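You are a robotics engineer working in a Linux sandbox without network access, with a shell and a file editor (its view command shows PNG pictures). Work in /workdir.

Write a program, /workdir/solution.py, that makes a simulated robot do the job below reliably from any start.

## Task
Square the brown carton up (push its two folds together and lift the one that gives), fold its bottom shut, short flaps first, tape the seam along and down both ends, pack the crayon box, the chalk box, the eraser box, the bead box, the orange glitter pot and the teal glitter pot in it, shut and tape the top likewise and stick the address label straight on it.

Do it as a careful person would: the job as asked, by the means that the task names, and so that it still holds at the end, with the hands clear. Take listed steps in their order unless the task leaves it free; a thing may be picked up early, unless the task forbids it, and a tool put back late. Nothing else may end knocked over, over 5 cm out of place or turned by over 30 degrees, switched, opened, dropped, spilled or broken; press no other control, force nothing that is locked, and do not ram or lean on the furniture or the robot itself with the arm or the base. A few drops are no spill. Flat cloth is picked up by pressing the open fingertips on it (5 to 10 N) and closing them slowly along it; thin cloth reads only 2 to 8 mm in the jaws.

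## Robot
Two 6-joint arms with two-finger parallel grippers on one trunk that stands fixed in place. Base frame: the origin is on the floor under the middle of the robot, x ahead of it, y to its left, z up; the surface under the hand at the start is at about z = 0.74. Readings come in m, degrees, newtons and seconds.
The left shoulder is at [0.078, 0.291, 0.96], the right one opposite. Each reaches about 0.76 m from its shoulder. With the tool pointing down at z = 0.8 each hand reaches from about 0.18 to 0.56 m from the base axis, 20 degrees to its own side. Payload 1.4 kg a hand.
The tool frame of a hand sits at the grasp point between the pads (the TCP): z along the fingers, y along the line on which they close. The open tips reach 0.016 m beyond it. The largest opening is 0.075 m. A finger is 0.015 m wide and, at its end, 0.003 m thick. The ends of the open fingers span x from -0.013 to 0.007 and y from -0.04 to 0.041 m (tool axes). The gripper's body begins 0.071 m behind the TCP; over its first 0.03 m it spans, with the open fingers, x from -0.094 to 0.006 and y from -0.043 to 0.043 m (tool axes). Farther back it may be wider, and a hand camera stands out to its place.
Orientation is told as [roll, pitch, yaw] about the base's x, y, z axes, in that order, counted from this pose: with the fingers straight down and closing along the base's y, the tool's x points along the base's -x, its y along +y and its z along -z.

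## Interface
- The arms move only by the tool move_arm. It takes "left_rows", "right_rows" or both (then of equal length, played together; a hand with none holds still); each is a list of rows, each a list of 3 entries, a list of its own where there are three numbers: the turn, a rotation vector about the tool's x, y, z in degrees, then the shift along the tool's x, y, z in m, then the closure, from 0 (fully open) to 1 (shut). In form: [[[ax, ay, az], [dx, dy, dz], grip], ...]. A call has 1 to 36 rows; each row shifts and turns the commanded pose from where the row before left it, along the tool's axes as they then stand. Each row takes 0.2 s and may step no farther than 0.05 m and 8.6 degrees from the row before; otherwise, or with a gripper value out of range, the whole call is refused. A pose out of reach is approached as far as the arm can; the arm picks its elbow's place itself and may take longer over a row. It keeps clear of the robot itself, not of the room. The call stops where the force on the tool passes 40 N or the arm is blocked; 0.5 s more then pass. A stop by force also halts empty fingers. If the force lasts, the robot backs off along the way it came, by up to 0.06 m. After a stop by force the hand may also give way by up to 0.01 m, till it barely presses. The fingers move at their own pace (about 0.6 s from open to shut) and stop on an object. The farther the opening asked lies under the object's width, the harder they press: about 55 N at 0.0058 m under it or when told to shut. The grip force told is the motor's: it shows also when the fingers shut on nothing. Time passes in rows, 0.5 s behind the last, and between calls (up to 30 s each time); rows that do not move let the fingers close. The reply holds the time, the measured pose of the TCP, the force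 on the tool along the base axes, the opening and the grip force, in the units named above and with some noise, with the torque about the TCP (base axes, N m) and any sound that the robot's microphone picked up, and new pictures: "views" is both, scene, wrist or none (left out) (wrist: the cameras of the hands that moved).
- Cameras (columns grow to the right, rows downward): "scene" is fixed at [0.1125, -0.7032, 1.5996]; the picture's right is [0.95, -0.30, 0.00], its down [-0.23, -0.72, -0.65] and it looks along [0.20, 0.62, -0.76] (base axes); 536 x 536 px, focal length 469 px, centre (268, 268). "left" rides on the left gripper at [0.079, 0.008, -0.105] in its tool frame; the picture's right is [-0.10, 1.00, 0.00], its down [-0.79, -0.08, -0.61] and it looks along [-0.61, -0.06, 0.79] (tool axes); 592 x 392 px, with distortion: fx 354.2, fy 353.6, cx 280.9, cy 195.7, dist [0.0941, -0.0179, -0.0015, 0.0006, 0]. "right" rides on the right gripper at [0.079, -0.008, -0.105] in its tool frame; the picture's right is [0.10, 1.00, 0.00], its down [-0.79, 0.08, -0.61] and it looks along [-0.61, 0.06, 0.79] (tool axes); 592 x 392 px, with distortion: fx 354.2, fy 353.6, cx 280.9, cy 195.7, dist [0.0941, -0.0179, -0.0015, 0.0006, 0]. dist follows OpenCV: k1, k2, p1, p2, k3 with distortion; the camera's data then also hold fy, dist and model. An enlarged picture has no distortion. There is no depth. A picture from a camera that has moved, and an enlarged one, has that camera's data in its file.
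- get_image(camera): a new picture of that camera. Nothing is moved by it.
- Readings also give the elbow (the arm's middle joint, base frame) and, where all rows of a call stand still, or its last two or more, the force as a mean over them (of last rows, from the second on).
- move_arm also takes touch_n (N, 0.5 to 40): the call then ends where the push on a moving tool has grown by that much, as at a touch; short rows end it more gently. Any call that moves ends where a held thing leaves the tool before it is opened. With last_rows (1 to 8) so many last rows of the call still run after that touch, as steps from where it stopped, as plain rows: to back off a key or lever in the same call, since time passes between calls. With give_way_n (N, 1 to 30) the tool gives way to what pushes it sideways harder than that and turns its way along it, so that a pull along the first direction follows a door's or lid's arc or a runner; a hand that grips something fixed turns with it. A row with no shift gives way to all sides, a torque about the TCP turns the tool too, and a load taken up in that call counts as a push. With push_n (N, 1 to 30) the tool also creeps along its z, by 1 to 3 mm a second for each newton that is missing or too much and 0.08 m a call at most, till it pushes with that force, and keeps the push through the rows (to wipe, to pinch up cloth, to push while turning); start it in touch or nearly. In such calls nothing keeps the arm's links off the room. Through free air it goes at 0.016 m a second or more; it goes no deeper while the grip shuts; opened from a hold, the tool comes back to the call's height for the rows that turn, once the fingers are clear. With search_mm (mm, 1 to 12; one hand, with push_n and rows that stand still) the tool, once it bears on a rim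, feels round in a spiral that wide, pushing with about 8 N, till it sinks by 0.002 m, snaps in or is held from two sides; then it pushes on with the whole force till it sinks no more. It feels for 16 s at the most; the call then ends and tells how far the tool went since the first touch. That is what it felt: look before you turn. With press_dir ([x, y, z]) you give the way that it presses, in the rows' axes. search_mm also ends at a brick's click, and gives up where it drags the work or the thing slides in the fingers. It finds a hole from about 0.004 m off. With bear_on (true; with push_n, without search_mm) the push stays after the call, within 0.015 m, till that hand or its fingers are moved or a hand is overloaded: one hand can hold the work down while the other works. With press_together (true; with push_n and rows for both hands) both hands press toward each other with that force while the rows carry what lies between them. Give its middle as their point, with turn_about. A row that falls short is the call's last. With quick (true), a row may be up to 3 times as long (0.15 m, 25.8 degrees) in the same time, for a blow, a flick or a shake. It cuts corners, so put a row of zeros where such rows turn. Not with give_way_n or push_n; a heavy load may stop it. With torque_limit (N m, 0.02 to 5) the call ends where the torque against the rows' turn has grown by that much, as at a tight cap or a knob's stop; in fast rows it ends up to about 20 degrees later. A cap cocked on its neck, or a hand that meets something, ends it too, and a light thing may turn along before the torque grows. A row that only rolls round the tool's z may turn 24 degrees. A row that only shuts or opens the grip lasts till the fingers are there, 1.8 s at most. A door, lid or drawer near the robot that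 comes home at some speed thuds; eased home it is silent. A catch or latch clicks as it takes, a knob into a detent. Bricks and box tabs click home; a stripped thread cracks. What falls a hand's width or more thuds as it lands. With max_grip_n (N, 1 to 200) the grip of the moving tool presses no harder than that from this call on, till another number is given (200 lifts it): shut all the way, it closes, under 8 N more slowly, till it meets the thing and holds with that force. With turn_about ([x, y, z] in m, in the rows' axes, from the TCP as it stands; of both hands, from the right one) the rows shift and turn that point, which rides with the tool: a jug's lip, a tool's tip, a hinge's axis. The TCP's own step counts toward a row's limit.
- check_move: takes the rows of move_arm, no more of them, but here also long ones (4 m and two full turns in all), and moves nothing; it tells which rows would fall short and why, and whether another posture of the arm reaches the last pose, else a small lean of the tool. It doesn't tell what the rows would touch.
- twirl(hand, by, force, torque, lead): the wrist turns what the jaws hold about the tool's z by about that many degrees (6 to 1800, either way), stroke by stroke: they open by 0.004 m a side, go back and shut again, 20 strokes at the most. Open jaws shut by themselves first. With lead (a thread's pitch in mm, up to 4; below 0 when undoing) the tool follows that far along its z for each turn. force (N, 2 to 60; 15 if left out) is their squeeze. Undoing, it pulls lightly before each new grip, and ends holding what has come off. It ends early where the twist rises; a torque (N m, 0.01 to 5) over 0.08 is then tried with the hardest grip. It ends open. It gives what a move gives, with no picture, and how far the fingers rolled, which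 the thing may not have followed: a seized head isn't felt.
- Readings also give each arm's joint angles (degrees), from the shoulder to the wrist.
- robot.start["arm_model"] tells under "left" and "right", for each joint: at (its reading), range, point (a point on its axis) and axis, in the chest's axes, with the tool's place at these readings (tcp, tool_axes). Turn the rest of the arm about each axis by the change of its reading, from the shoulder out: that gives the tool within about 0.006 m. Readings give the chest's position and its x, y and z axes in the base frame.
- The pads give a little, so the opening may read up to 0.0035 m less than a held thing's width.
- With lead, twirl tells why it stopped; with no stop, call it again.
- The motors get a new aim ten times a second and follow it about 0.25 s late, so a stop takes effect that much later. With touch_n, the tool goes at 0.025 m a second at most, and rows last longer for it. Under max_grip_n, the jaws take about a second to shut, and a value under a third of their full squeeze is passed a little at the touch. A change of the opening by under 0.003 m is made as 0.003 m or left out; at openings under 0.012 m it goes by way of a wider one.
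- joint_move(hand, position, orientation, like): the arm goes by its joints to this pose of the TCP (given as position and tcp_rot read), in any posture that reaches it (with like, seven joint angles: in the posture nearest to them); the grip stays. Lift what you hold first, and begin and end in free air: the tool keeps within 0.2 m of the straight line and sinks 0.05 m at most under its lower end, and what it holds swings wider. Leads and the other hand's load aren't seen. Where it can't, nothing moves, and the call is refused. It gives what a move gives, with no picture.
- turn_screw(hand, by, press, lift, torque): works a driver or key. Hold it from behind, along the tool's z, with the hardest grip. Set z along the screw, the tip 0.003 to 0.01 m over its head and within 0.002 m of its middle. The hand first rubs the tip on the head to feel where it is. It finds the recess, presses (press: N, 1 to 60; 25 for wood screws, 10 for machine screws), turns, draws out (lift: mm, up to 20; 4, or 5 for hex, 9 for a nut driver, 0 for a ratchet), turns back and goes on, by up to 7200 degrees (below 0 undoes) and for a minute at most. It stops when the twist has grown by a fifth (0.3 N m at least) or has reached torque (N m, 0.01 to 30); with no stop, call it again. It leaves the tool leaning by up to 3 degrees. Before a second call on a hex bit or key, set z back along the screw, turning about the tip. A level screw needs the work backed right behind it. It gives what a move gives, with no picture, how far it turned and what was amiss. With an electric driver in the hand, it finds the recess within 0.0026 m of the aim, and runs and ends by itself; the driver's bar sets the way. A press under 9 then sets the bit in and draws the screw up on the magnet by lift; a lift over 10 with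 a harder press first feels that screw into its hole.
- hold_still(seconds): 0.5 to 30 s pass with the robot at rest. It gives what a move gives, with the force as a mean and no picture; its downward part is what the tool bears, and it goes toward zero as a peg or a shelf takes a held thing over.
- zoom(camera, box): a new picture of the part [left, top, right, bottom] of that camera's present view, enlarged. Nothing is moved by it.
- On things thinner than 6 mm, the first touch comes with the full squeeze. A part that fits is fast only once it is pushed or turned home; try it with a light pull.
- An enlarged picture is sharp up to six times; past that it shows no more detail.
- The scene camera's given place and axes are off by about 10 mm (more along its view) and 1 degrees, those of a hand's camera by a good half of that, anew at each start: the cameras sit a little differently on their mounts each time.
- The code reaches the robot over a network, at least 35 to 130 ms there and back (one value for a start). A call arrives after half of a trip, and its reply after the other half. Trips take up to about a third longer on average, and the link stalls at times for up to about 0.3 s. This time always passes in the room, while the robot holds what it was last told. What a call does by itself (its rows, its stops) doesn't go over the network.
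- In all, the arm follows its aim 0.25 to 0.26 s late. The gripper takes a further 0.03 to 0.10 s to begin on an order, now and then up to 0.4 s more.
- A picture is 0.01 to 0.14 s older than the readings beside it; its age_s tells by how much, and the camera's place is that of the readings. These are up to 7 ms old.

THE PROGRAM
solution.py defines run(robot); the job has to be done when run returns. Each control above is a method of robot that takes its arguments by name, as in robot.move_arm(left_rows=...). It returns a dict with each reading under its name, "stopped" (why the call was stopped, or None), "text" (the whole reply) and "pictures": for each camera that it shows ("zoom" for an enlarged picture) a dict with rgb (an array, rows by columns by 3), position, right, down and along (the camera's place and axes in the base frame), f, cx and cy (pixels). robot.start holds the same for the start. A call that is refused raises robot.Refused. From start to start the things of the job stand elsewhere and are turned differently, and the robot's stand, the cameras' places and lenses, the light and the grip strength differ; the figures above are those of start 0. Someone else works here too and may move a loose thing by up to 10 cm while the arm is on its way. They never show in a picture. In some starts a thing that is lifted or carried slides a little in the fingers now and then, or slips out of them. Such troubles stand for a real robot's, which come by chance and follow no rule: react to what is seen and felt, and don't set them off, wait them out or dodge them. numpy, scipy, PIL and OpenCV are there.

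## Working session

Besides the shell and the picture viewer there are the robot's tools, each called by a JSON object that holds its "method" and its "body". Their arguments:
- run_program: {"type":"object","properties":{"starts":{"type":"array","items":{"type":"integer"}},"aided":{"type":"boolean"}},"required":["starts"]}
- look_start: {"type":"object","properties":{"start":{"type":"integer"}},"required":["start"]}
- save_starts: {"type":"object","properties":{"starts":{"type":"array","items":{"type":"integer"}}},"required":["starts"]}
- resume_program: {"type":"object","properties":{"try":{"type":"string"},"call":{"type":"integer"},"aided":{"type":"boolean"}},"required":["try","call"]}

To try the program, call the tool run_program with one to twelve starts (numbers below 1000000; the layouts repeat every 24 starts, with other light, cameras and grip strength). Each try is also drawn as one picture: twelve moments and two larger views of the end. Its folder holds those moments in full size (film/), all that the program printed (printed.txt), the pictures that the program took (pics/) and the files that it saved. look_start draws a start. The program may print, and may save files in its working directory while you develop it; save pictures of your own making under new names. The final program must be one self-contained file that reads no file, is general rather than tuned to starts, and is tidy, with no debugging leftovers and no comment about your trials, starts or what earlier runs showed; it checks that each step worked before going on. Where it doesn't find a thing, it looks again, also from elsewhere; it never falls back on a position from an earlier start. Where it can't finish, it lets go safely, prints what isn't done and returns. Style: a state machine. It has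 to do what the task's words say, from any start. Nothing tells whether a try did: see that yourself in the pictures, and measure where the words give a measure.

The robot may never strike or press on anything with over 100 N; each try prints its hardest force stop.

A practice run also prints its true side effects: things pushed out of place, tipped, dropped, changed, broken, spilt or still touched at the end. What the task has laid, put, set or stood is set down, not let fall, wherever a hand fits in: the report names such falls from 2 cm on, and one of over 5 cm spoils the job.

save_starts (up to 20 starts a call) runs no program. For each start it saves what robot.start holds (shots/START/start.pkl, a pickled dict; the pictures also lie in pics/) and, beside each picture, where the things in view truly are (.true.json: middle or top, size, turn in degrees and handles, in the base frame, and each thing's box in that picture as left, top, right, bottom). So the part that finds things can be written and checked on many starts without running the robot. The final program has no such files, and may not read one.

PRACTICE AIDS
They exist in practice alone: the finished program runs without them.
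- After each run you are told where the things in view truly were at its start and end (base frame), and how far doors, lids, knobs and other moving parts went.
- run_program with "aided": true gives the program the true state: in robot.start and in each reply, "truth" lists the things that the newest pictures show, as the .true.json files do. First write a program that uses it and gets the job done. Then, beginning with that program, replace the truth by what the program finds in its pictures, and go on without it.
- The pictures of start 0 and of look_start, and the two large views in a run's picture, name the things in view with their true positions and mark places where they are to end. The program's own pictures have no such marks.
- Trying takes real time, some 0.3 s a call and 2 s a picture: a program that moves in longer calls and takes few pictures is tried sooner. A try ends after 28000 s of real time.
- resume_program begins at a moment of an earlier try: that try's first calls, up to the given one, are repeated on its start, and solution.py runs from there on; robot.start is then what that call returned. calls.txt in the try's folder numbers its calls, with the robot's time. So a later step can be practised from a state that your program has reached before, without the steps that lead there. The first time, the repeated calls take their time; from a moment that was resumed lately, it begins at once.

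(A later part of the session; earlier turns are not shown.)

```bash
cd /workdir && cat src/c_cam.py src/e_flat.py
```

```text
# ---------------------------------------------------------------- pictures

TABLE_GREEN = vec(115, 150, 122)


class Camera:
    """A picture with the pose and the lens of the camera that took it."""

    def __init__(self, picture):
        self.rgb = np.asarray(picture["rgb"], np.float32)
        turn = np.column_stack([picture["right"], picture["down"], picture["along"]])
        self.pose = Pose(np.array(picture["position"], float), Rotation.from_matrix(turn).as_matrix())
        self.f = vec(picture["f"], picture.get("fy", picture["f"]))
        self.c = vec(picture["cx"], picture["cy"]) - 0.5
        self.dist = np.array(picture.get("dist", np.zeros(5)), float)

    def placed(self, pose):
        other = object.__new__(Camera)
        other.__dict__.update(self.__dict__, pose=pose)
        return other

    def bend(self, n):
        k1, k2, p1, p2, k3 = self.dist
        x, y = n[..., 0], n[..., 1]
        r2 = np.minimum(x * x + y * y, 2.0)
        k = 1 + r2 * (k1 + r2 * (k2 + r2 * k3))
        return np.stack([x * k + 2 * p1 * x * y + p2 * (r2 + 2 * x * x),
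                         y * k + p1 * (r2 + 2 * y * y) + 2 * p2 * x * y], -1)

    def project(self, points):
        local = self.pose.local(points)
        return self.bend(local[..., :2] / np.maximum(local[..., 2:], 1e-3)) * self.f + self.c

    def rays(self, pixels):
        goal = (np.asarray(pixels, float) - self.c) / self.f
        n = goal.copy()
        for _ in range(6):
            n += goal - self.bend(n)
        return np.concatenate([n, np.ones_like(n[..., :1])], -1) @ self.pose.R.T

    def at_height(self, pixels, z):
        d = self.rays(pixels)
        return self.pose.p + d * ((z - self.pose.p[2]) / d[..., 2:])

    def shows(self, pixels, border=2):
        rows, columns = self.rgb.shape[:2]
        u, v = pixels[..., 0], pixels[..., 1]
        return (u > border) & (u < columns - 1 - border) & (v > border) & (v < rows - 1 - border)

    def sample(self, pixels, image=None):
        image = np.asarray(self.rgb if image is None else image, np.float32)
        grid = np.clip(pixels, -1e4, 1e4).astype(np.float32)
        flat = grid.ndim == 2
        grid = grid[None] if flat else grid
        values = cv2.remap(image, grid[..., 0], grid[..., 1], cv2.INTER_LINEAR,
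                           borderMode=cv2.BORDER_REPLICATE)
        return values[0] if flat else values

    def smooth(self, sigma=0.7):
        return cv2.GaussianBlur(self.rgb, (0, 0), sigma)


def hsv(rgb):
    """Hue in degrees, saturation from 0 to 1 and value from 0 to 255."""
    pixels = np.asarray(rgb, np.float32)
    converted = cv2.cvtColor(pixels.reshape(1, -1, 3), cv2.COLOR_RGB2HSV).reshape(pixels.shape)
    return converted[..., 0], converted[..., 1], converted[..., 2]


def coloured(rgb, hues, saturations, values=(0, 999)):
    h, s, v = hsv(rgb)
    return (((h - hues[0]) % 360 <= hues[1] - hues[0]) & (s >= saturations[0]) & (s <= saturations[1])
            & (v >= values[0]) & (v <= values[1]))


def is_table(rgb):
    return coloured(rgb, (100, 170), (.11, .45), (35, 999))


def is_board(rgb):
    return coloured(rgb, (20, 46), (.25, .56), (110, 999))


def colour_gains(rgb):
    """The gains that give the table its usual green, or None where too little of it shows."""
    table = coloured(rgb, (98, 178), (.13, .4), (70, 999))
    return TABLE_GREEN / np.median(rgb[table], 0) if table.mean() > .08 else None


def grid(low, high, step, z):
    """Points on a level plane: rows run along x, columns along y."""
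    x, y = np.meshgrid(np.arange(low[0], high[0], step), np.arange(low[1], high[1], step), indexing="ij")
    return np.stack([x, y, np.full_like(x, z)], -1)


Edges = namedtuple("Edges", "points pixels normals")


def find_edges(camera, points, along, outward, reach, judge):
    """Where a model's edge points really lie in a picture, sought across the edge.

    `judge(inner, near_inner, near_outer, outer)` gets the colours on both sides of each place and
    rates it. Returns which points were found, their pixels and the edges' normals in the picture.
    """
    pixels = camera.project(points)
    tangents = camera.project(points + along * 1e-3) - pixels
    normals = tangents[:, ::-1] * vec(-1, 1) / (np.linalg.norm(tangents, axis=1, keepdims=True) + 1e-9)
    normals *= np.sign(((camera.project(points + outward * 1e-3) - pixels) * normals).sum(1))[:, None]
    offsets = np.arange(-reach - 4, reach + 4.01, 0.5)
    spots = pixels[:, None] + offsets[None, :, None] * normals[:, None]
    colours = camera.sample(spots, camera.smooth())
    rating = judge(colours[:, :-16], colours[:, 7:-9], colours[:, 9:-7], colours[:, 16:])
    rating = np.where(camera.shows(spots[:, 8:-8], 5), rating, 0)
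    rows = np.arange(len(points))
    best = rating.argmax(1)
    found = (rating[rows, best] > 0) & (best > 0) & (best < rating.shape[1] - 1)
    best = np.clip(best, 1, rating.shape[1] - 2)
    a, b, c = (rating[rows, best + k] for k in (-1, 0, 1))
    between = np.clip(.5 * (a - c) / np.minimum(a - 2 * b + c, -1e-6), -.5, .5)
    return found, pixels + (offsets[8:-8][best] + .5 * between)[:, None] * normals, normals


def edge_misfit(camera, edges, frame=BASE):
    return ((camera.project(frame @ edges.points) - edges.pixels) * edges.normals).sum(1)


def strokes(segments):
    """Points, directions and outward directions along segments (start, end, outward, count)."""
    points = np.vstack([np.linspace(a, b, n) for a, b, _, n in segments])
    along = np.vstack([[unit(np.subtract(b, a))] * n for a, b, _, n in segments])
    return points, along, np.vstack([[out] * n for _, _, out, n in segments]).astype(float)


# ---------------------------------------------------------------- the flat carton and the calibration

# The flat carton's frame: x from the fold that stays to the fold that gives, y toward its top flaps.
LOW, HIGH = .007, .0123
FLAT_RIM = strokes([segment for s in (1, -1) for segment in (
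    ((-.172, s * .1173, LOW), (-.04, s * .1173, HIGH), (0, s, 0), 10),
    ((-.02, s * .1213, HIGH), (.172, s * .1213, HIGH), (0, s, 0), 12),
    ((-.1763, s * .052, LOW), (-.1763, s * .11, LOW), (-1, 0, 0), 5),
    ((.1763, s * .054, HIGH), (.1763, s * .114, HIGH), (1, 0, 0), 5),
    ((s * .1795, -.036, (LOW, HIGH)[s > 0]), (s * .1795, .036, (LOW, HIGH)[s > 0]), (s, 0, 0), 5))])
FLAT_SLITS = strokes([((x, s * .054, HIGH), (x, s * .11, HIGH), (out, 0, 0), 5)
                      for s in (1, -1) for x, out in ((-.0327, 1), (-.0276, -1))])


def board_on_table(inner, near_inner, near_outer, outer):
    drop = near_inner[..., 0] - near_outer[..., 0]
    return np.where(is_board(inner) & is_table(outer) & (drop > 5), drop, 0)


def board_at_slit(inner, near_inner, near_outer, outer):
    drop = near_inner[..., 0] - near_outer[..., 0]
    return np.where(is_board(inner) & (near_outer[..., 0] < .75 * inner[..., 0]) & (drop > 12), drop, 0)


def flat_edges(camera, flat, reach, slits=True):
    parts = []
    for (points, along, outward), judge in [(FLAT_RIM, board_on_table), (FLAT_SLITS, board_at_slit)][:1 + slits]:
        found, pixels, normals = find_edges(camera, flat @ points, along @ flat.R.T, outward @ flat.R.T,
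                                            reach, judge)
        parts.append((points[found], pixels[found], normals[found]))
    return Edges(*(np.vstack(column) for column in zip(*parts)))


def aligned_on_flat(camera, flat, first_reach=45):
    """The flat carton's edges in a picture whose camera may be off by several degrees."""
    def moved(x):
        return camera.placed(Pose(camera.pose.p + x[:3] * .01, from_rotvec(x[3:] * 4) @ camera.pose.R))

    x = np.zeros(6)
    for reach in (first_reach, first_reach / 2, 12, 6, 3, 3):
        edges = flat_edges(moved(x), flat, reach, slits=reach < 7)
        if len(edges.points) < 20:
            return None
        x = least_squares(lambda x: np.r_[edge_misfit(moved(x), edges, flat), x * reach / 12], x,
                          loss="soft_l1", f_scale=max(reach / 8, .4)).x
    return edges if np.median(np.abs(edge_misfit(moved(x), edges, flat))) < .7 else None


def spot_flat(camera):
    """Roughly where the flat carton lies in a picture, or None."""
    step = .005
    points = grid((.05, -.55), (.95, .65), step, TABLE + HIGH)
    pixels = camera.project(points)
    colours = camera.sample(pixels, camera.smooth(1.0))
    evidence = (is_board(colours).astype(np.float32) - is_table(colours)) * camera.shows(pixels)
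    offsets = grid((-.25, -.25), (.2501, .2501), step, 0)
    scores = []
    for yaw in range(0, 180, 3):
        beyond = (np.abs(offsets @ rot(Z, yaw))[..., :2] - vec(.178, .119)).max(-1)
        shape = np.where(beyond < 0, 1, np.where(beyond < .02, -.6, 0)).astype(np.float32)
        scores.append(cv2.filter2D(evidence, -1, shape / (beyond < 0).sum(), borderType=cv2.BORDER_CONSTANT))
    turn, row, column = np.unravel_index(np.argmax(scores), np.shape(scores))
    if np.max(scores) < .6:
        return None
    return level(*points[row, column, :2], TABLE, 3.0 * turn)


def facing_of_flat(camera, flat):
    """The flat carton's frame, turned round if its slits lie toward the other end; None if unseen."""
    counts = []
    both = [flat, flat @ level(0, 0, 0, 180)]
    for frame in both:
        edges = aligned_on_flat(camera, frame, 24)
        counts.append(0 if edges is None else int((np.abs(edges.points[:, 0] + .03) < .004).sum()))
    return both[int(np.argmax(counts))] if max(counts) >= min(counts) + 3 else None


def flat_from_edges(cameras, flat):
    """The flat carton's frame as calibrated cameras see it, or None if they don't agree on it."""
    x = np.zeros(3)

    def moved(x):
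        return flat @ level(x[0], x[1], 0, x[2] * 300)

    for reach in (25, 12, 5, 3):
        edges = [flat_edges(camera, moved(x), reach, slits=reach < 7) for camera in cameras]
        if sum(len(e.points) for e in edges) < 25:
            return None
        fit = least_squares(lambda x: np.concatenate([edge_misfit(camera, e, moved(x))
                                                      for camera, e in zip(cameras, edges)] + [x * 20]),
                            x, loss="soft_l1", f_scale=max(reach / 8, .5))
        x = fit.x
    return moved(x) if np.median(np.abs(fit.fun)) < 1.5 else None


def calibration_poses(body, hand, flat, count):
    """Reachable poses, as unlike each other as may be, from which the camera sees the carton."""
    arm, random = body.arms[hand], body.random
    obstacles = body.outlines
    poses = []
    for _ in range(3000):
        R = (rot(Z, random.uniform(-150, 150)) @ rot(Y, random.uniform(-80, 30)) @ rot(X, random.uniform(-35, 35))
             @ DOWN @ rot(Z, random.uniform(-180, 180)))
        pose = body.viewpoint(hand, flat @ vec(0, 0, HIGH), random.uniform(.28, .44), R)
        if (R @ arm.mount.R)[2, 2] < -.65 and arm.room(pose) > 10 and pose.p[0] > .24 and len(poses) < 150:
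            if body.clearance(hand, arm.angles(pose), obstacles, body.other(hand).q)[0] > .04:
                poses.append(pose)
    q = np.array([arm.angles(pose) for pose in poses]) * vec(1.5, 1, 1, 1, 1, .6)
    chosen = [0]
    while len(chosen) < min(count, len(poses)):
        chosen.append(int(np.linalg.norm(q[:, None] - q[chosen], axis=-1).min(1).argmax()))
    order, at = [], arm.aim * vec(1.5, 1, 1, 1, 1, .6)
    while chosen:
        order.append(min(chosen, key=lambda k: norm(q[k] - at)))
        chosen.remove(order[-1])
        at = q[order[-1]]
    return [poses[k] for k in order]


def fingertips(cameras):
    """The pixels of both open fingertips, from what stays dark in all pictures of a hand's camera."""
    brightest = cv2.GaussianBlur(np.percentile([c.rgb.max(-1) for c in cameras], 80, axis=0), (0, 0), .6)
    fine = cv2.resize(brightest, None, fx=4, fy=4, interpolation=cv2.INTER_LINEAR) < 115
    labels, _ = ndimage.label(fine)
    rows, columns = np.nonzero(np.isin(labels, labels[-20][fine[-20]]))
    tips = []
    for side in (columns < 4 * cameras[0].c[0], columns > 4 * cameras[0].c[0]):
        if not side.any():
            return None
        top = side & (rows < rows[side].min() + 12)
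        tips.append((columns[top].mean(), rows[side].min()))
    return (np.array(tips) + .5) / 4 - .5


Sighting = namedtuple("Sighting", "q camera edges")


def calibrate(body, flat, sightings, scene):
    """Fit the errors of both arms and of the scene camera, and the carton's place, to all edges seen.

    Returns the carton's frame and the usual misfit in pixels."""
    def unpack(x):
        errors = {hand: USUAL_ERRORS + ERROR_SPREAD * x[22 * k:22 * k + 22] for k, hand in enumerate(HANDS)}
        return errors, BASE.turned(from_rotvec(x[47:50]), body.scene.pose.p).shifted(.01 * x[44:47]), \
            flat @ level(.05 * x[50], .05 * x[51], 0, 10 * x[52])

    tips = {hand: fingertips([s.camera for s in seen]) for hand, seen in sightings.items()}

    def misfits(x):
        errors, scene_error, frame = unpack(x)
        parts = [.5 * edge_misfit(s.camera.placed(scene_error @ s.camera.pose), s.edges, frame) for s in scene]
        for hand, seen in sightings.items():
            mount, e = body.arms[hand].mount, errors[hand]
            eye = Pose(mount.p + e[16:19], from_rotvec(e[19:22]) @ mount.R)
            p, R, _ = true_chain(hand, np.array([s.q for s in seen]), e)
            parts += [edge_misfit(s.camera.placed(Pose(p[k], R[k]) @ eye), s.edges, frame) for k, s in enumerate(seen)]
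            if tips[hand] is not None:
                corners = vec((.005, -.0389, .016), (.005, .0389, .016))
                parts.append(np.tile((seen[0].camera.placed(eye).project(corners) - tips[hand]).ravel(), 8))
        return parts

    x = np.zeros(53)
    for scale in (8.0, 1.0):
        x = least_squares(lambda x: np.concatenate([np.arcsinh(m / scale) * scale / 2.5 for m in misfits(x)] + [x]),
                          x, max_nfev=20).x
    errors, body.scene_error, frame = unpack(x)
    for hand in HANDS:
        body.arms[hand].errors = errors[hand]
    return frame, [float(np.median(np.abs(m))) for m in misfits(x)]
```

```bash
cd /workdir && cat dev/lay2.py | head -40; cd dev && python3 lay2.py | cut -c1-200; ls -la ../tmp/*.png | tail -5
```

```text
import sys; sys.path.insert(0,'/workdir/dev')
from off import *
tiles=[]
for n in range(24):
    T=truth(n); s=pickle.load(open('/workdir/shots/%d/start.pkl'%n,'rb'))
    if n==0: print({k:{a:b for a,b in v.items() if a!='box'} for k,v in T.items() if k in('leaflet','address label','red tape gun','crayon box','teal glitter pot')}, list(T))
    f=lambda k: ('%s %4d'%(ints(100*vec(*T[k]['centre'][:2])),T[k]['yaw']) if k in T else '-').ljust(15)
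    print('%2d'%n,'flat',f('brown carton'),'gun',f('red tape gun'),'lab',f('address label'),'card',f('leaflet'),' '.join(ints(100*vec(*T[k]['centre'][:2])) for k in ('crayon box','chalk box','eraser box','bead box','orange glitter pot','teal glitter pot') if k in T))
    c=Camera(s['pictures']['scene']); xs=np.linspace(.95,.1,213); ys=np.linspace(.7,-.7,350)
    P=np.stack([*np.meshgrid(xs,ys,indexing='ij'),np.full((213,350),TABLE)],-1); uv=c.project(P).astype(np.float32)
    im=cv2.remap(s['pictures']['scene']['rgb'],uv[...,0],uv[...,1],cv2.INTER_LINEAR)[...,::-1].copy()
    W=standing(.48,-.05,-40); q=corners_of(W.hull)[[0,2,6,4]]; cv2.polylines(im,[np.c_[(.7-q[:,1])*250,(.95-q[:,0])*250].astype(np.int32)],True,(0,255,255),1)
    cv2.putText(im,str(n),(4,14),0,.5,(0,0,255),2); tiles.append(im)
cv2.imwrite('/workdir/tmp/m.png',np.vstack([np.hstack(tiles[i:i+4]) for i in range(0,24,4)]))
{'crayon box': {'name': 'crayon box', 'centre': [0.272, 0.198, 0.75], 'size': [0.092, 0.052, 0.02], 'yaw': -115.0, 'tilt': 0, 'foot_top_z': [0.74, 0.76]}, 'teal glitter pot': {'name': 'teal glitter po
 0 flat -               gun (34,-28)    9   lab (41,-49) -103   card -               (27,20) (28,44) (38,41) (55,40) (45,28) (44,19)
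 1 flat (44,0)  -26     gun (48,-25)   -2   lab (48,-48)  -86   card -               (40,37) (74,25) (52,35) (47,20) (36,24) (31,36)
 2 flat (33,21)  -61    gun -               lab (28,-35)  -81   card -               (30,42) (51,41) (55,53) (39,41) (45,52) (53,22)
 3 flat (42,18)  -70    gun -               lab (55,-38)  -65   card -               (69,10) (49,38) (60,27) (58,49) (70,30) (65,37)
 4 flat (46,3) -108     gun -               lab (37,-47)  -71   card -               (53,48) (67,34) (50,24) (60,20) (41,22) (52,33)
 5 flat (46,15) -110    gun -               lab (47,-36)  -74   card -               (49,38) (50,57) (64,46) (39,50) (61,33) (72,27)
 6 flat (40,12)  -90    gun -               lab (38,-38)  -90   card -               (32,31) (52,45) (62,30) (43,46) (58,1) (52,32)
 7 flat (51,11)  -87    gun -               lab (46,-42)  -70   card -               (58,32) (54,46) (66,22) (45,31) (36,38) (73,40)
 8 flat -               gun -               lab (52,-42) -100   card -               (41,33) (36,45) (52,34) (62,46) (73,28) (45,43)
 9 flat -               gun -               lab (34,-39) -108   card -               (31,28) (36,39) (48,35) (45,45) (65,13) (65,31)
10 flat (48,-4) -124    gun -               lab (41,-51)  -78   card -               (58,32) (42,42) (31,5) (37,16) (58,17) (35,32)
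11 flat (50,3)  -91     gun -               lab (61,-52)  -61   card -               (52,22) (58,34) (74,30) (74,14) (40,39) (65,19)
12 flat (40,20)  -90    gun (46,-19)    2   lab (42,-32)  -90   card -               (59,19) (35,50) (68,38) (46,55) (45,36) (46,46)
13 flat (33,8)  -94     gun -               lab (40,-46)  -65   card -               (35,30) (31,42) (56,1) (55,37) (50,13) (56,28)
14 flat (46,11)  -97    gun -               lab (58,-41)  -89   card -               (40,36) (52,40) (65,28) (67,49) (61,38) (46,51)
15 flat (49,10)  -68    gun (53,-24)    1   lab (47,-45) -110   card -               (43,29) (42,40) (70,6) (68,42) (71,18) (61,33)
16 flat (34,2)  -96     gun -               lab (31,-52)  -82   card -               (51,32) (36,24) (56,16) (46,17) (28,19)
17 flat (48,15)  -80    gun -               lab (52,-38)  -65   card -               (63,48) (48,43) (73,28) (50,55) (76,50) (58,36)
18 flat (46,15)   -8    gun -               lab (45,-36) -122   card -               (47,34) (47,46) (60,41) (56,53) (70,48) (34,50)
19 flat (30,6) -102     gun -               lab (44,-43) -104   card -               (57,18) (30,45) (23,36) (56,30) (32,21) (42,19)
20 flat (45,18)  -94    gun (48,-16)    2   lab (55,-35)  -74   card -               (66,13) (45,50) (71,48) (72,34) (60,43) (43,37)
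21 flat (47,8)  -69     gun -               lab (44,-42)  -94   card -               (48,33) (35,30) (38,42) (48,43) (63,35) (66,44)
22 flat (41,2) -109     gun (44,-32)   15   lab (48,-51) -113   card -               (46,22) (29,25) (62,-1) (42,42) (59,15) (46,34)
23 flat (40,12) -117    gun -               lab (44,-36)  -81   card -               (34,31) (31,46) (48,30) (55,52) (48,41) (68,42)
-rw-r--r-- 1 agent agent 2485173 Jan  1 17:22 ../tmp/scenes0.png
-rw-r--r-- 1 agent agent 2377847 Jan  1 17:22 ../tmp/scenes1.png
-rw-r--r-- 1 agent agent 2295564 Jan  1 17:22 ../tmp/scenes2.png
-rw-r--r-- 1 agent agent 2502828 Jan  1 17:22 ../tmp/scenes3.png
-rw-r--r-- 1 agent agent 2601895 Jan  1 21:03 ../tmp/z.png
```

View /workdir/tmp/m.png

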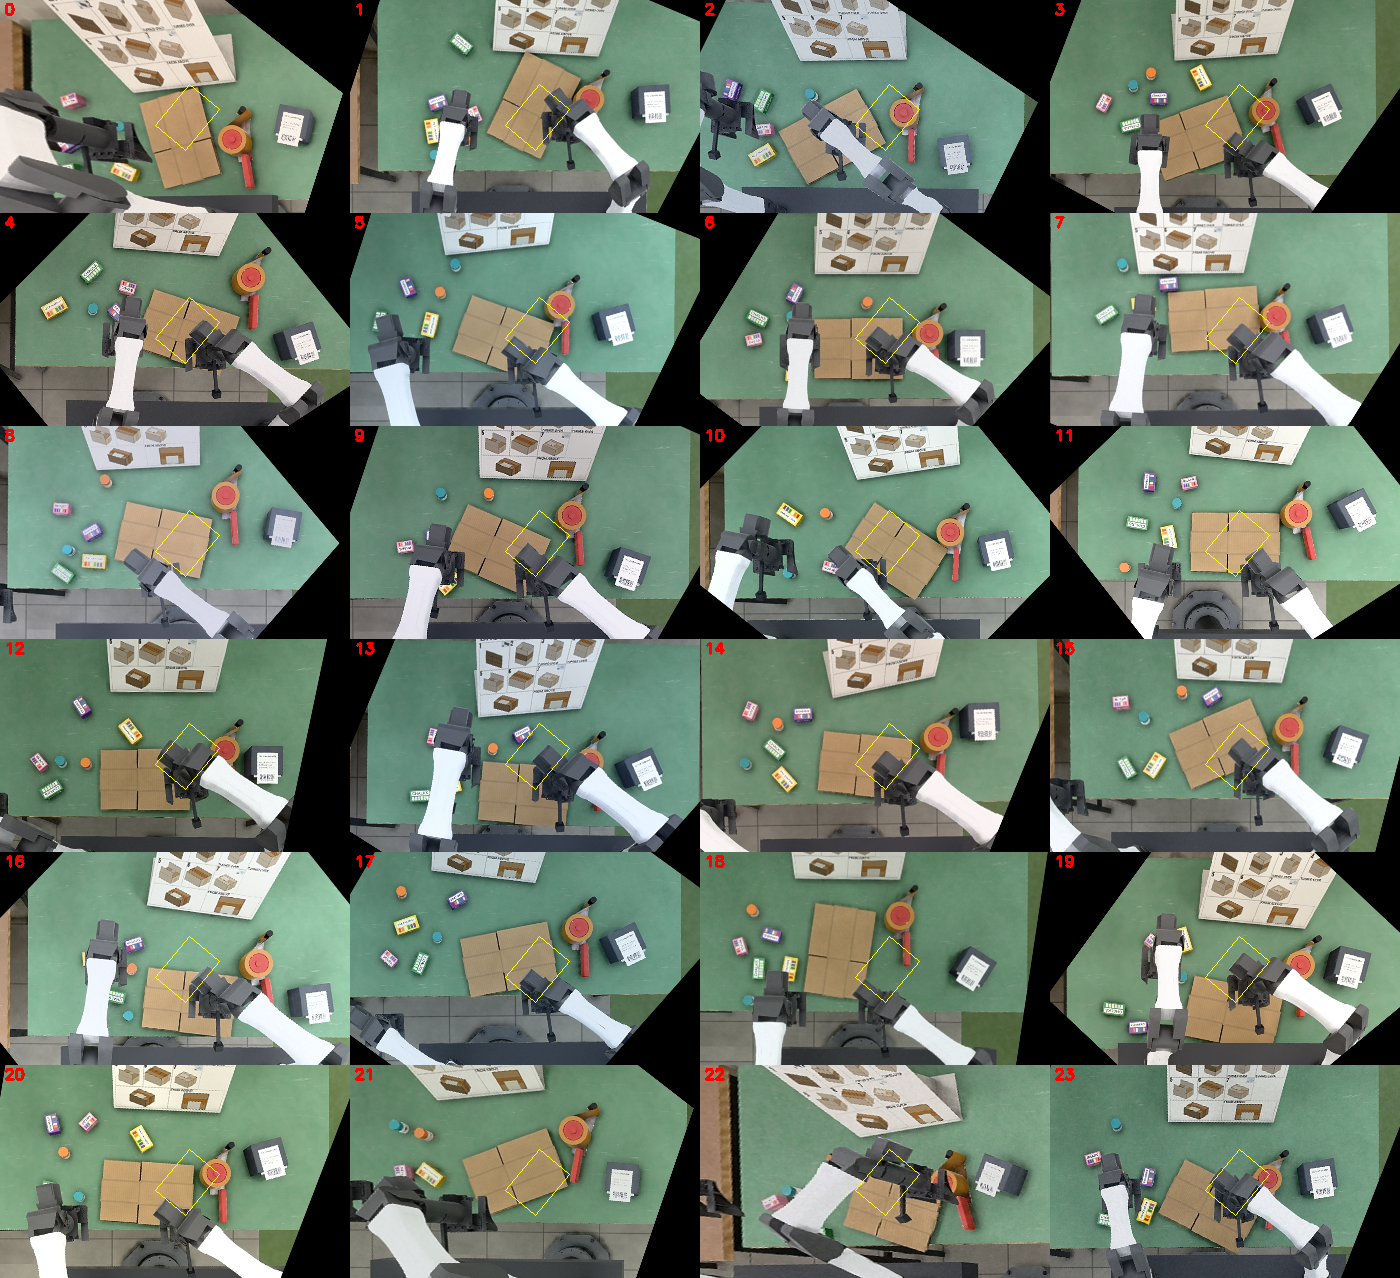

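```bash
cd /workdir && cat > src/g1_square.py <<'E'


# ---------------------------------------------------------------- sliding, squaring and standing up

FLAT_HALF = vec(.18, .1215, .0065)
FLAT_CLAMPS = [(vec(-.184, 0, .003), vec(.184, 0, .003))] + [
    (vec(x, .125, .003), vec(x, -.125, .003)) for x in (-.12, -.065, 0, .065, .12)]
CARTON_CLAMPS = [(vec(-LONG / 2 - .006, 0, 0), vec(LONG / 2 + .006, 0, 0))] + [
    (vec(x, SHORT / 2 + .006, 0), vec(x, -SHORT / 2 - .006, 0)) for x in (-.06, 0, .06)]


def flat_block(flat):
    return Block(flat.shifted(FLAT_HALF[2] * Z), FLAT_HALF)


def slide(body, way, shapes, clamps, obstacles, press=4 * X):
    """Clamp a thing between a fingertip of each hand and slide it through frames, as far as the arms allow.

    `press` is the force toward the other finger (x) and upward (z). Returns how many frames it has come by."""
    touched = [[TABLE_TOP, shape] for shape in shapes]
    plans = []
    for clamp in clamps + [clamp[::-1] for clamp in clamps]:
        spots = np.array([frame @ np.array(clamp) for frame in way])
        apart = (spots[:, 0] - spots[:, 1])[:, 1] > -.03
        if apart[:2].all():
            rooms = [body.rooms(hand, spots[:, k], obstacles, touched) for k, hand in enumerate(HANDS)]
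            least = np.minimum.accumulate(np.where(apart, np.min([room.max(1) for room in rooms], 0), -9))
            count = int((least > 6).sum())
            plans.append((count + .01 * least[count - 1], count, spots, rooms))
    for _, count, spots, rooms in sorted(plans, key=lambda plan: -plan[0]):
        if count < 2:
            break
        inward = unit((spots[:count, ::-1] - spots[:count]) * vec(1, 1, 0))
        poses = [[tip_at(*both) for both in zip(spots[:, k], smoothest(rooms[k][:count], -25 * inward[:, k] @ ATTITUDES[:, :, 2].T))]
                 for k in range(2)]
        gaps = [body.clearance("left", body.left.angles(left)[None], [], body.right.angles(right), 0)[0]
                for left, right in zip(*poses)]
        count = int((np.minimum.accumulate(gaps) > .003).sum())
        if count < 2:
            continue
        log("  slide", count, "of", len(way), ints(1000 * way[0].local(spots[0, 0])), ints(1000 * np.array(gaps)))
        for k, hand in enumerate(HANDS):
            body.approach(hand, poses[k][0].shifted(.02 * Z - .016 * inward[0, k]), 1, 0)
        body.move(*([poses[k][0].shifted(-.016 * inward[0, k]), poses[k][0]] for k in range(2)), speed=.04)
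        body.move(*([(pose, press[0] * toward + press[2] * Z) for pose, toward in zip(poses[k][:count], inward[:, k])]
                    for k in range(2)), speed=.06, spin=20)
        last = [poses[k][count - 1].shifted(-.016 * inward[count - 1, k]) for k in range(2)]
        body.move(*([FREE, pose, pose.shifted(.02 * Z)] for pose in last), speed=.06)
        return count
    return 0


class Squaring:
    """The left fingertip backs the fold that stays; the right one pushes the other fold, lifts it and leads
    it over the top, well beyond square, because the board springs back."""

    OPENING = ((35, 10), (45, 6), (60, 4), (75, 3), (90, 2), (105, 2))
    PITCHES = (-20, -10, 0, 10, 20, 30)

    def __init__(self, body, flat):
        self.body, self.flat, self.pitch, self.room = body, flat, {}, 99.0
        for hand, keys in (("left", lambda: [self.finger("left", -.192, .015, -8), self.backing(15), self.backing(105)]),
                           ("right", lambda: [self.finger("right", .19, .003, 30), *map(self.leading, (45, 90, 134))])):
            ways = []
            for self.pitch[hand] in self.PITCHES:
                ways.append(keys())
            rooms = body.easiest(hand, ways, [body.things[name] for name in ("card", "feeder") if name in body.things], width=0)
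            best = np.argmin(crowding(rooms[:, None], 14) + np.abs(self.PITCHES))
            self.pitch[hand], self.room = self.PITCHES[best], min(self.room, rooms[best])

    def finger(self, hand, x, z, lean):
        pitch = self.pitch[hand]
        return self.flat @ tip_at(vec(x, 0, z + .006 * abs(sin(pitch))), rot(X, pitch) @ rot(Z, 90) @ rot(X, lean) @ DOWN)

    @staticmethod
    def fold(corner):
        """Where the fold that stays is: it is pushed along, to keep the other in reach."""
        return -.18 + .065 * min(corner - 15, 75) / 75

    def backing(self, corner):
        return self.finger("left", self.fold(corner) - .004, .004, -8 - 37 * (corner - 15) / 90)

    def leading(self, corner):
        return self.finger("right", self.fold(corner) + LONG + SHORT * cos(corner) + .002 * sin(corner),
                           .002 + SHORT * sin(corner), np.interp(corner, [0, 90, 135], [30, 40, 35]))

    def lying(self, corner):
        middle = vec(self.fold(90) + LONG / 2 + SHORT / 2 * cos(corner), 0, SKIN + SHORT / 2 * sin(corner))
        return Carton(self.flat @ Pose(middle, rot(X, 90)), corner, OPEN, OPEN)

    def reach(self):
        self.body.travel("left", self.finger("left", -.196, .07, -8), 1)
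        self.body.travel("right", self.finger("right", .2, .07, 30), 1)

    def pop(self, force=18):
        body, along = self.body, self.flat.R[:, 0]
        left, right = (lambda *key, hand=hand: self.finger(hand, *key) for hand in HANDS)
        body.move(left(-.192, .015, -8), right(.197, .015, 30))
        body.settle("left", "right")
        body.move([left(-.192, .002, -8), left(-.184, .003, -8)], [right(.197, .002, 30), right(.183, .002, 30)], speed=.04)
        body.move([force * along] * 3, [-force * along, right(.178, .04, 30), right(.172, .06, 30)], speed=.035)
        return norm(body.left.tip - body.right.tip) < LONG + SHORT - .004

    def open(self, beyond=134):
        body, along = self.body, self.flat.R[:, 0]
        body.move([(self.backing(corner), force * along) for corner, force in self.OPENING],
                  [(self.leading(corner), -force * along - 3 * Z * (corner > 70)) for corner, force in self.OPENING],
                  speed=.07)
        fold = self.fold(90)
        body.move([(self.finger("left", fold - .034, .02, -45), FREE), self.finger("left", fold - .074, .07, -30),
                   self.finger("left", fold - .104, .15, -15)], -3.5 * Z)
        body.move(right=[self.leading(corner) for corner in np.linspace(115, beyond, 3)], speed=.08)
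        last = self.leading(beyond)
        body.move(right=[(last.shifted(.01 * along + .03 * Z), FREE), last.shifted(.06 * along + .075 * Z),
                         last.shifted(.16 * along + .09 * Z)], speed=.1)


class StandingUp:
    """The left hand pinches the bottom flap that lies on top, lifts the tube by it and stands it on its other end."""

    PARTS = (.15, .25, .35, .42, .5, .6, .7, .8, .9, 1)

    def __init__(self, body, lying, upright):
        self.body, self.start, self.end = body, lying.hinge(LEFT), upright.hinge(LEFT)
        self.turn, self.axis = wrap(upright.pose.yaw - lying.pose.yaw), lying.pose.R[:, 0]
        options = [(bend, lean, side, first, last) for bend in (15, 25, 35, 45) for lean in (-15, 0, 15) for side in (1, -1)
                   for first in range(-45, 46, 15) for last in [first]]
        rooms = body.easiest("left", [[self.before(option)] + [self.pose(part, option) for part in (0, .35, .6, .9, 1)]
                                      for option in options], body.surroundings, width=.02)
        best = np.argmin(crowding(rooms[:, None], 12) + [1.5 * bend - .6 * lean for bend, lean, *_ in options])
        self.option, self.room = options[best], rooms[best]

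    def pose(self, part, option):
        bend, lean, side, skew, _ = option
        R = rot(Z, self.turn * np.interp(part, [.3, .9], [0, 1])) @ rot(self.axis, -np.interp(part, [0, .7, 1], [0, 85, 90]))
        p = self.start.p + np.interp(part, [.15, .9], [0, 1]) * (self.end.p - self.start.p)
        p[2] = np.interp(part, [0, .15, .35, .5, .7, .9, 1], [self.start.p[2], .95, .985, .985, .955, .93, self.end.p[2]])
        flap = Pose(p, R @ self.start.R @ rot(Y, -np.interp(part, [0, .3, 1], [bend, 10, lean])))
        return flap @ Pose(vec(0, .02, .048), axes(sin(skew) * Y - cos(skew) * Z, y=side * X))

    def before(self, option):
        return self.pose(0, option).shifted(.06 * self.start.R[:, 2] - .008 * Z)

    def reach(self):
        self.body.approach("left", self.before(self.option), 0, 0)

    def pinch(self):
        on = self.pose(0, self.option)
        self.body.move(left=[on.shifted(-.005 * Z), on, 1, 1, 1, 1], speed=.06)
        return .001 < self.body.left.width < .008

    def lift(self):
        body = self.body
        body.move(left=[self.pose(part, self.option) for part in self.PARTS], speed=.1, spin=30)
        body.settle("left", tries=1)
        body.move(left=[closure(.04)] * 3)
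        body.move(left=body.left.aimed.shifted(.06 * Z), speed=.08)
E
python3 - <<'E'
p='/workdir/src/d_body.py'; s=open(p).read()
old=s[s.index("    def attitudes(self"):s.index("    @property\n    def outlines")]
new='''    def rooms(self, hand, points, obstacles, touched):
        """The room for shut fingertips at each point (rows) in each attitude; `touched` has a list for each point."""
        return np.array([self.ease(hand, tip_at(point, ATTITUDES), obstacles, width=0, touched=near)
                         for point, near in zip(points, touched)])

'''
s=s.replace(old,new)
s=s.replace('''class Body:
''','''def smoothest(rooms, costs=0.0):
    """One attitude for each row of rooms, with room in each and little turning between them."""
    turns = np.degrees(np.arccos(np.clip((np.einsum("aij,bij->ab", ATTITUDES, ATTITUDES) - 1) / 2, -1, 1)))
    total, choices = 30 * ATTITUDES[:, 2, 2], []
    for cost in crowding(rooms[:, :, None]) + costs:
        steps = total + .04 * turns ** 2
        choices.append(steps.argmin(1))
        total = steps.min(1) + cost
    chosen = [total.argmin()]
    for choice in choices[:0:-1]:
        chosen.insert(0, choice[chosen[0]])
    log("  attitudes", ints([r[c] for r, c in zip(rooms, chosen)]), ints(100 * ATTITUDES[chosen[0], :, 2]), ints(100 * ATTITUDES[chosen[-1], :, 2]))
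    return ATTITUDES[chosen]


class Body:
''')
open(p,'w').write(s)
p='/workdir/src/g4_turn.py'; s=open(p).read()
s=s.replace('''            body.attitudes(hand, points[keys], [TABLE_TOP] + body.surroundings, [sweep])))''','''            smoothest(body.rooms(hand, points[keys], [TABLE_TOP] + body.surroundings, [[sweep]] * len(keys)))))''')
open(p,'w').write(s)
E
cat src/*.py > tmp/lib.py; cat > dev/t10.py <<'E'
from off import *
import time
b=fake_body(); b.things={}
for yaw in (-115,-90,-65):
    print('yaw',yaw,' y = -.02 .04 .10 .16 .22   square(room,pitches) | standup room for work x=.45,.51')
    for x in (.34,.38,.42,.46,.50):
        s='%.2f'%x; u=''
        for y in (-.02,.04,.10,.16,.22):
            S=Squaring(b,level(x,y,TABLE,yaw)); s+=' %3d(%3d,%3d)'%(S.room,*S.pitch.values())
            u+=' '+'/'.join('%3d'%StandingUp(b,S.lying(73),standing(wx,-.05,-38,73)).room for wx in (.45,.51))
        print(s,'|',u)
E
cd dev; time python3 t10.py
```

```text
yaw -115  y = -.02 .04 .10 .16 .22   square(room,pitches) | standup room for work x=.45,.51
0.34  18(  0,-20)  18(  0,-20)  18(  0,-20)  18(  0,-20)  18( 10,-20) |  -10/-10 -10/-10  -8/-10 -10/-10 -29/-29
0.38  18(  0,  0)  18(  0,  0)  17(  0,  0)  18( 10,  0)  17( 20,  0) |   10/ 10  10/ 10   7/  6   1/  1 -14/-24
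0.42  18( 10,  0)  18( 10,  0)  16( 10,  0)  20( 20,  0)  12( 30,  0) |   21/ 10  16/ 10  13/ 10   0/  0  -9/-24
0.46  17( 20,  0)  16( 20,  0)  13( 20,  0)  16( 30,  0)   6( 30, 30) |   13/ 10  12/ 10   9/  9  -1/ -1  -6/-24
0.50  15( 30,  0)  14( 30,  0)   9( 30,  0)  -5( 30, 10) -24( 30, 30) |   16/ 10  11/ 10   8/  8   3/  3  -6/-24
yaw -90  y = -.02 .04 .10 .16 .22   square(room,pitches) | standup room for work x=.45,.51
0.34  33(  0,  0)  31(  0,  0)  32(  0,  0)  26(  0,  0)  15(  0,  0) |  -11/-13 -11/-13 -11/-13  -9/ -9 -11/-11
0.38  32(  0,  0)  31(  0,  0)  28(  0,  0)  19(  0,  0)  14(  0, 10) |    0/  0   0/  0   0/  0   0/  0   0/  0
0.42  32(  0,  0)  27(  0,  0)  21(  0,  0)  18(  0, 10)  13(  0, 20) |   21/ 10  21/ 10  16/ 10   8/  8   5/  5
0.46  24(  0,  0)  19(  0,  0)  11(  0,  0)  18(  0, 20)  13(  0, 30) |   15/ 10  15/ 10  13/  6  13/ 10  10/ 10
0.50  14(  0,  0)  18(  0, 10)  19(  0, 20)  15(  0, 30)  -2( 10, 30) |   17/ 10  20/ 10  12/ 10  10/ 10  16/ 10
yaw -65  y = -.02 .04 .10 .16 .22   square(room,pitches) | standup room for work x=.45,.51
0.34  13(-10,  0)  13(-10,  0)  13(-10,  0)  13(-10, 10)  13(-10, 20) |   -6/-13  -6/-13  -6/-13  -6/-13  -6/-13
0.38  23(  0, 10)  11(  0,  0)  21(  0, 10)  11(  0, 10)  20(  0, 30) |   19/ 10  19/ 10  19/ 10  19/ 10  12/ 10
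0.42  14(  0, 10)  13(  0, 10)  21(  0, 20)  14(  0, 20)  12(  0, 30) |   11/ 10  11/ 10  11/ 10  11/ 10  10/ 10
0.46  12(  0, 20)  13(  0, 20)  21(  0, 30)  16(  0, 30)  -6(  0, 30) |   19/ 10  21/ 10  21/ 10  21/ 10  10/ 10
0.50  11(  0, 30)  12(  0, 30)   9(  0, 30)  -3(  0, 30) -18(  0, 30) |   16/ 10  17/ 10  12/ 10  21/  6  15/ 10
real	0m18.164s
user	0m17.932s
sys	0m0.111s
```

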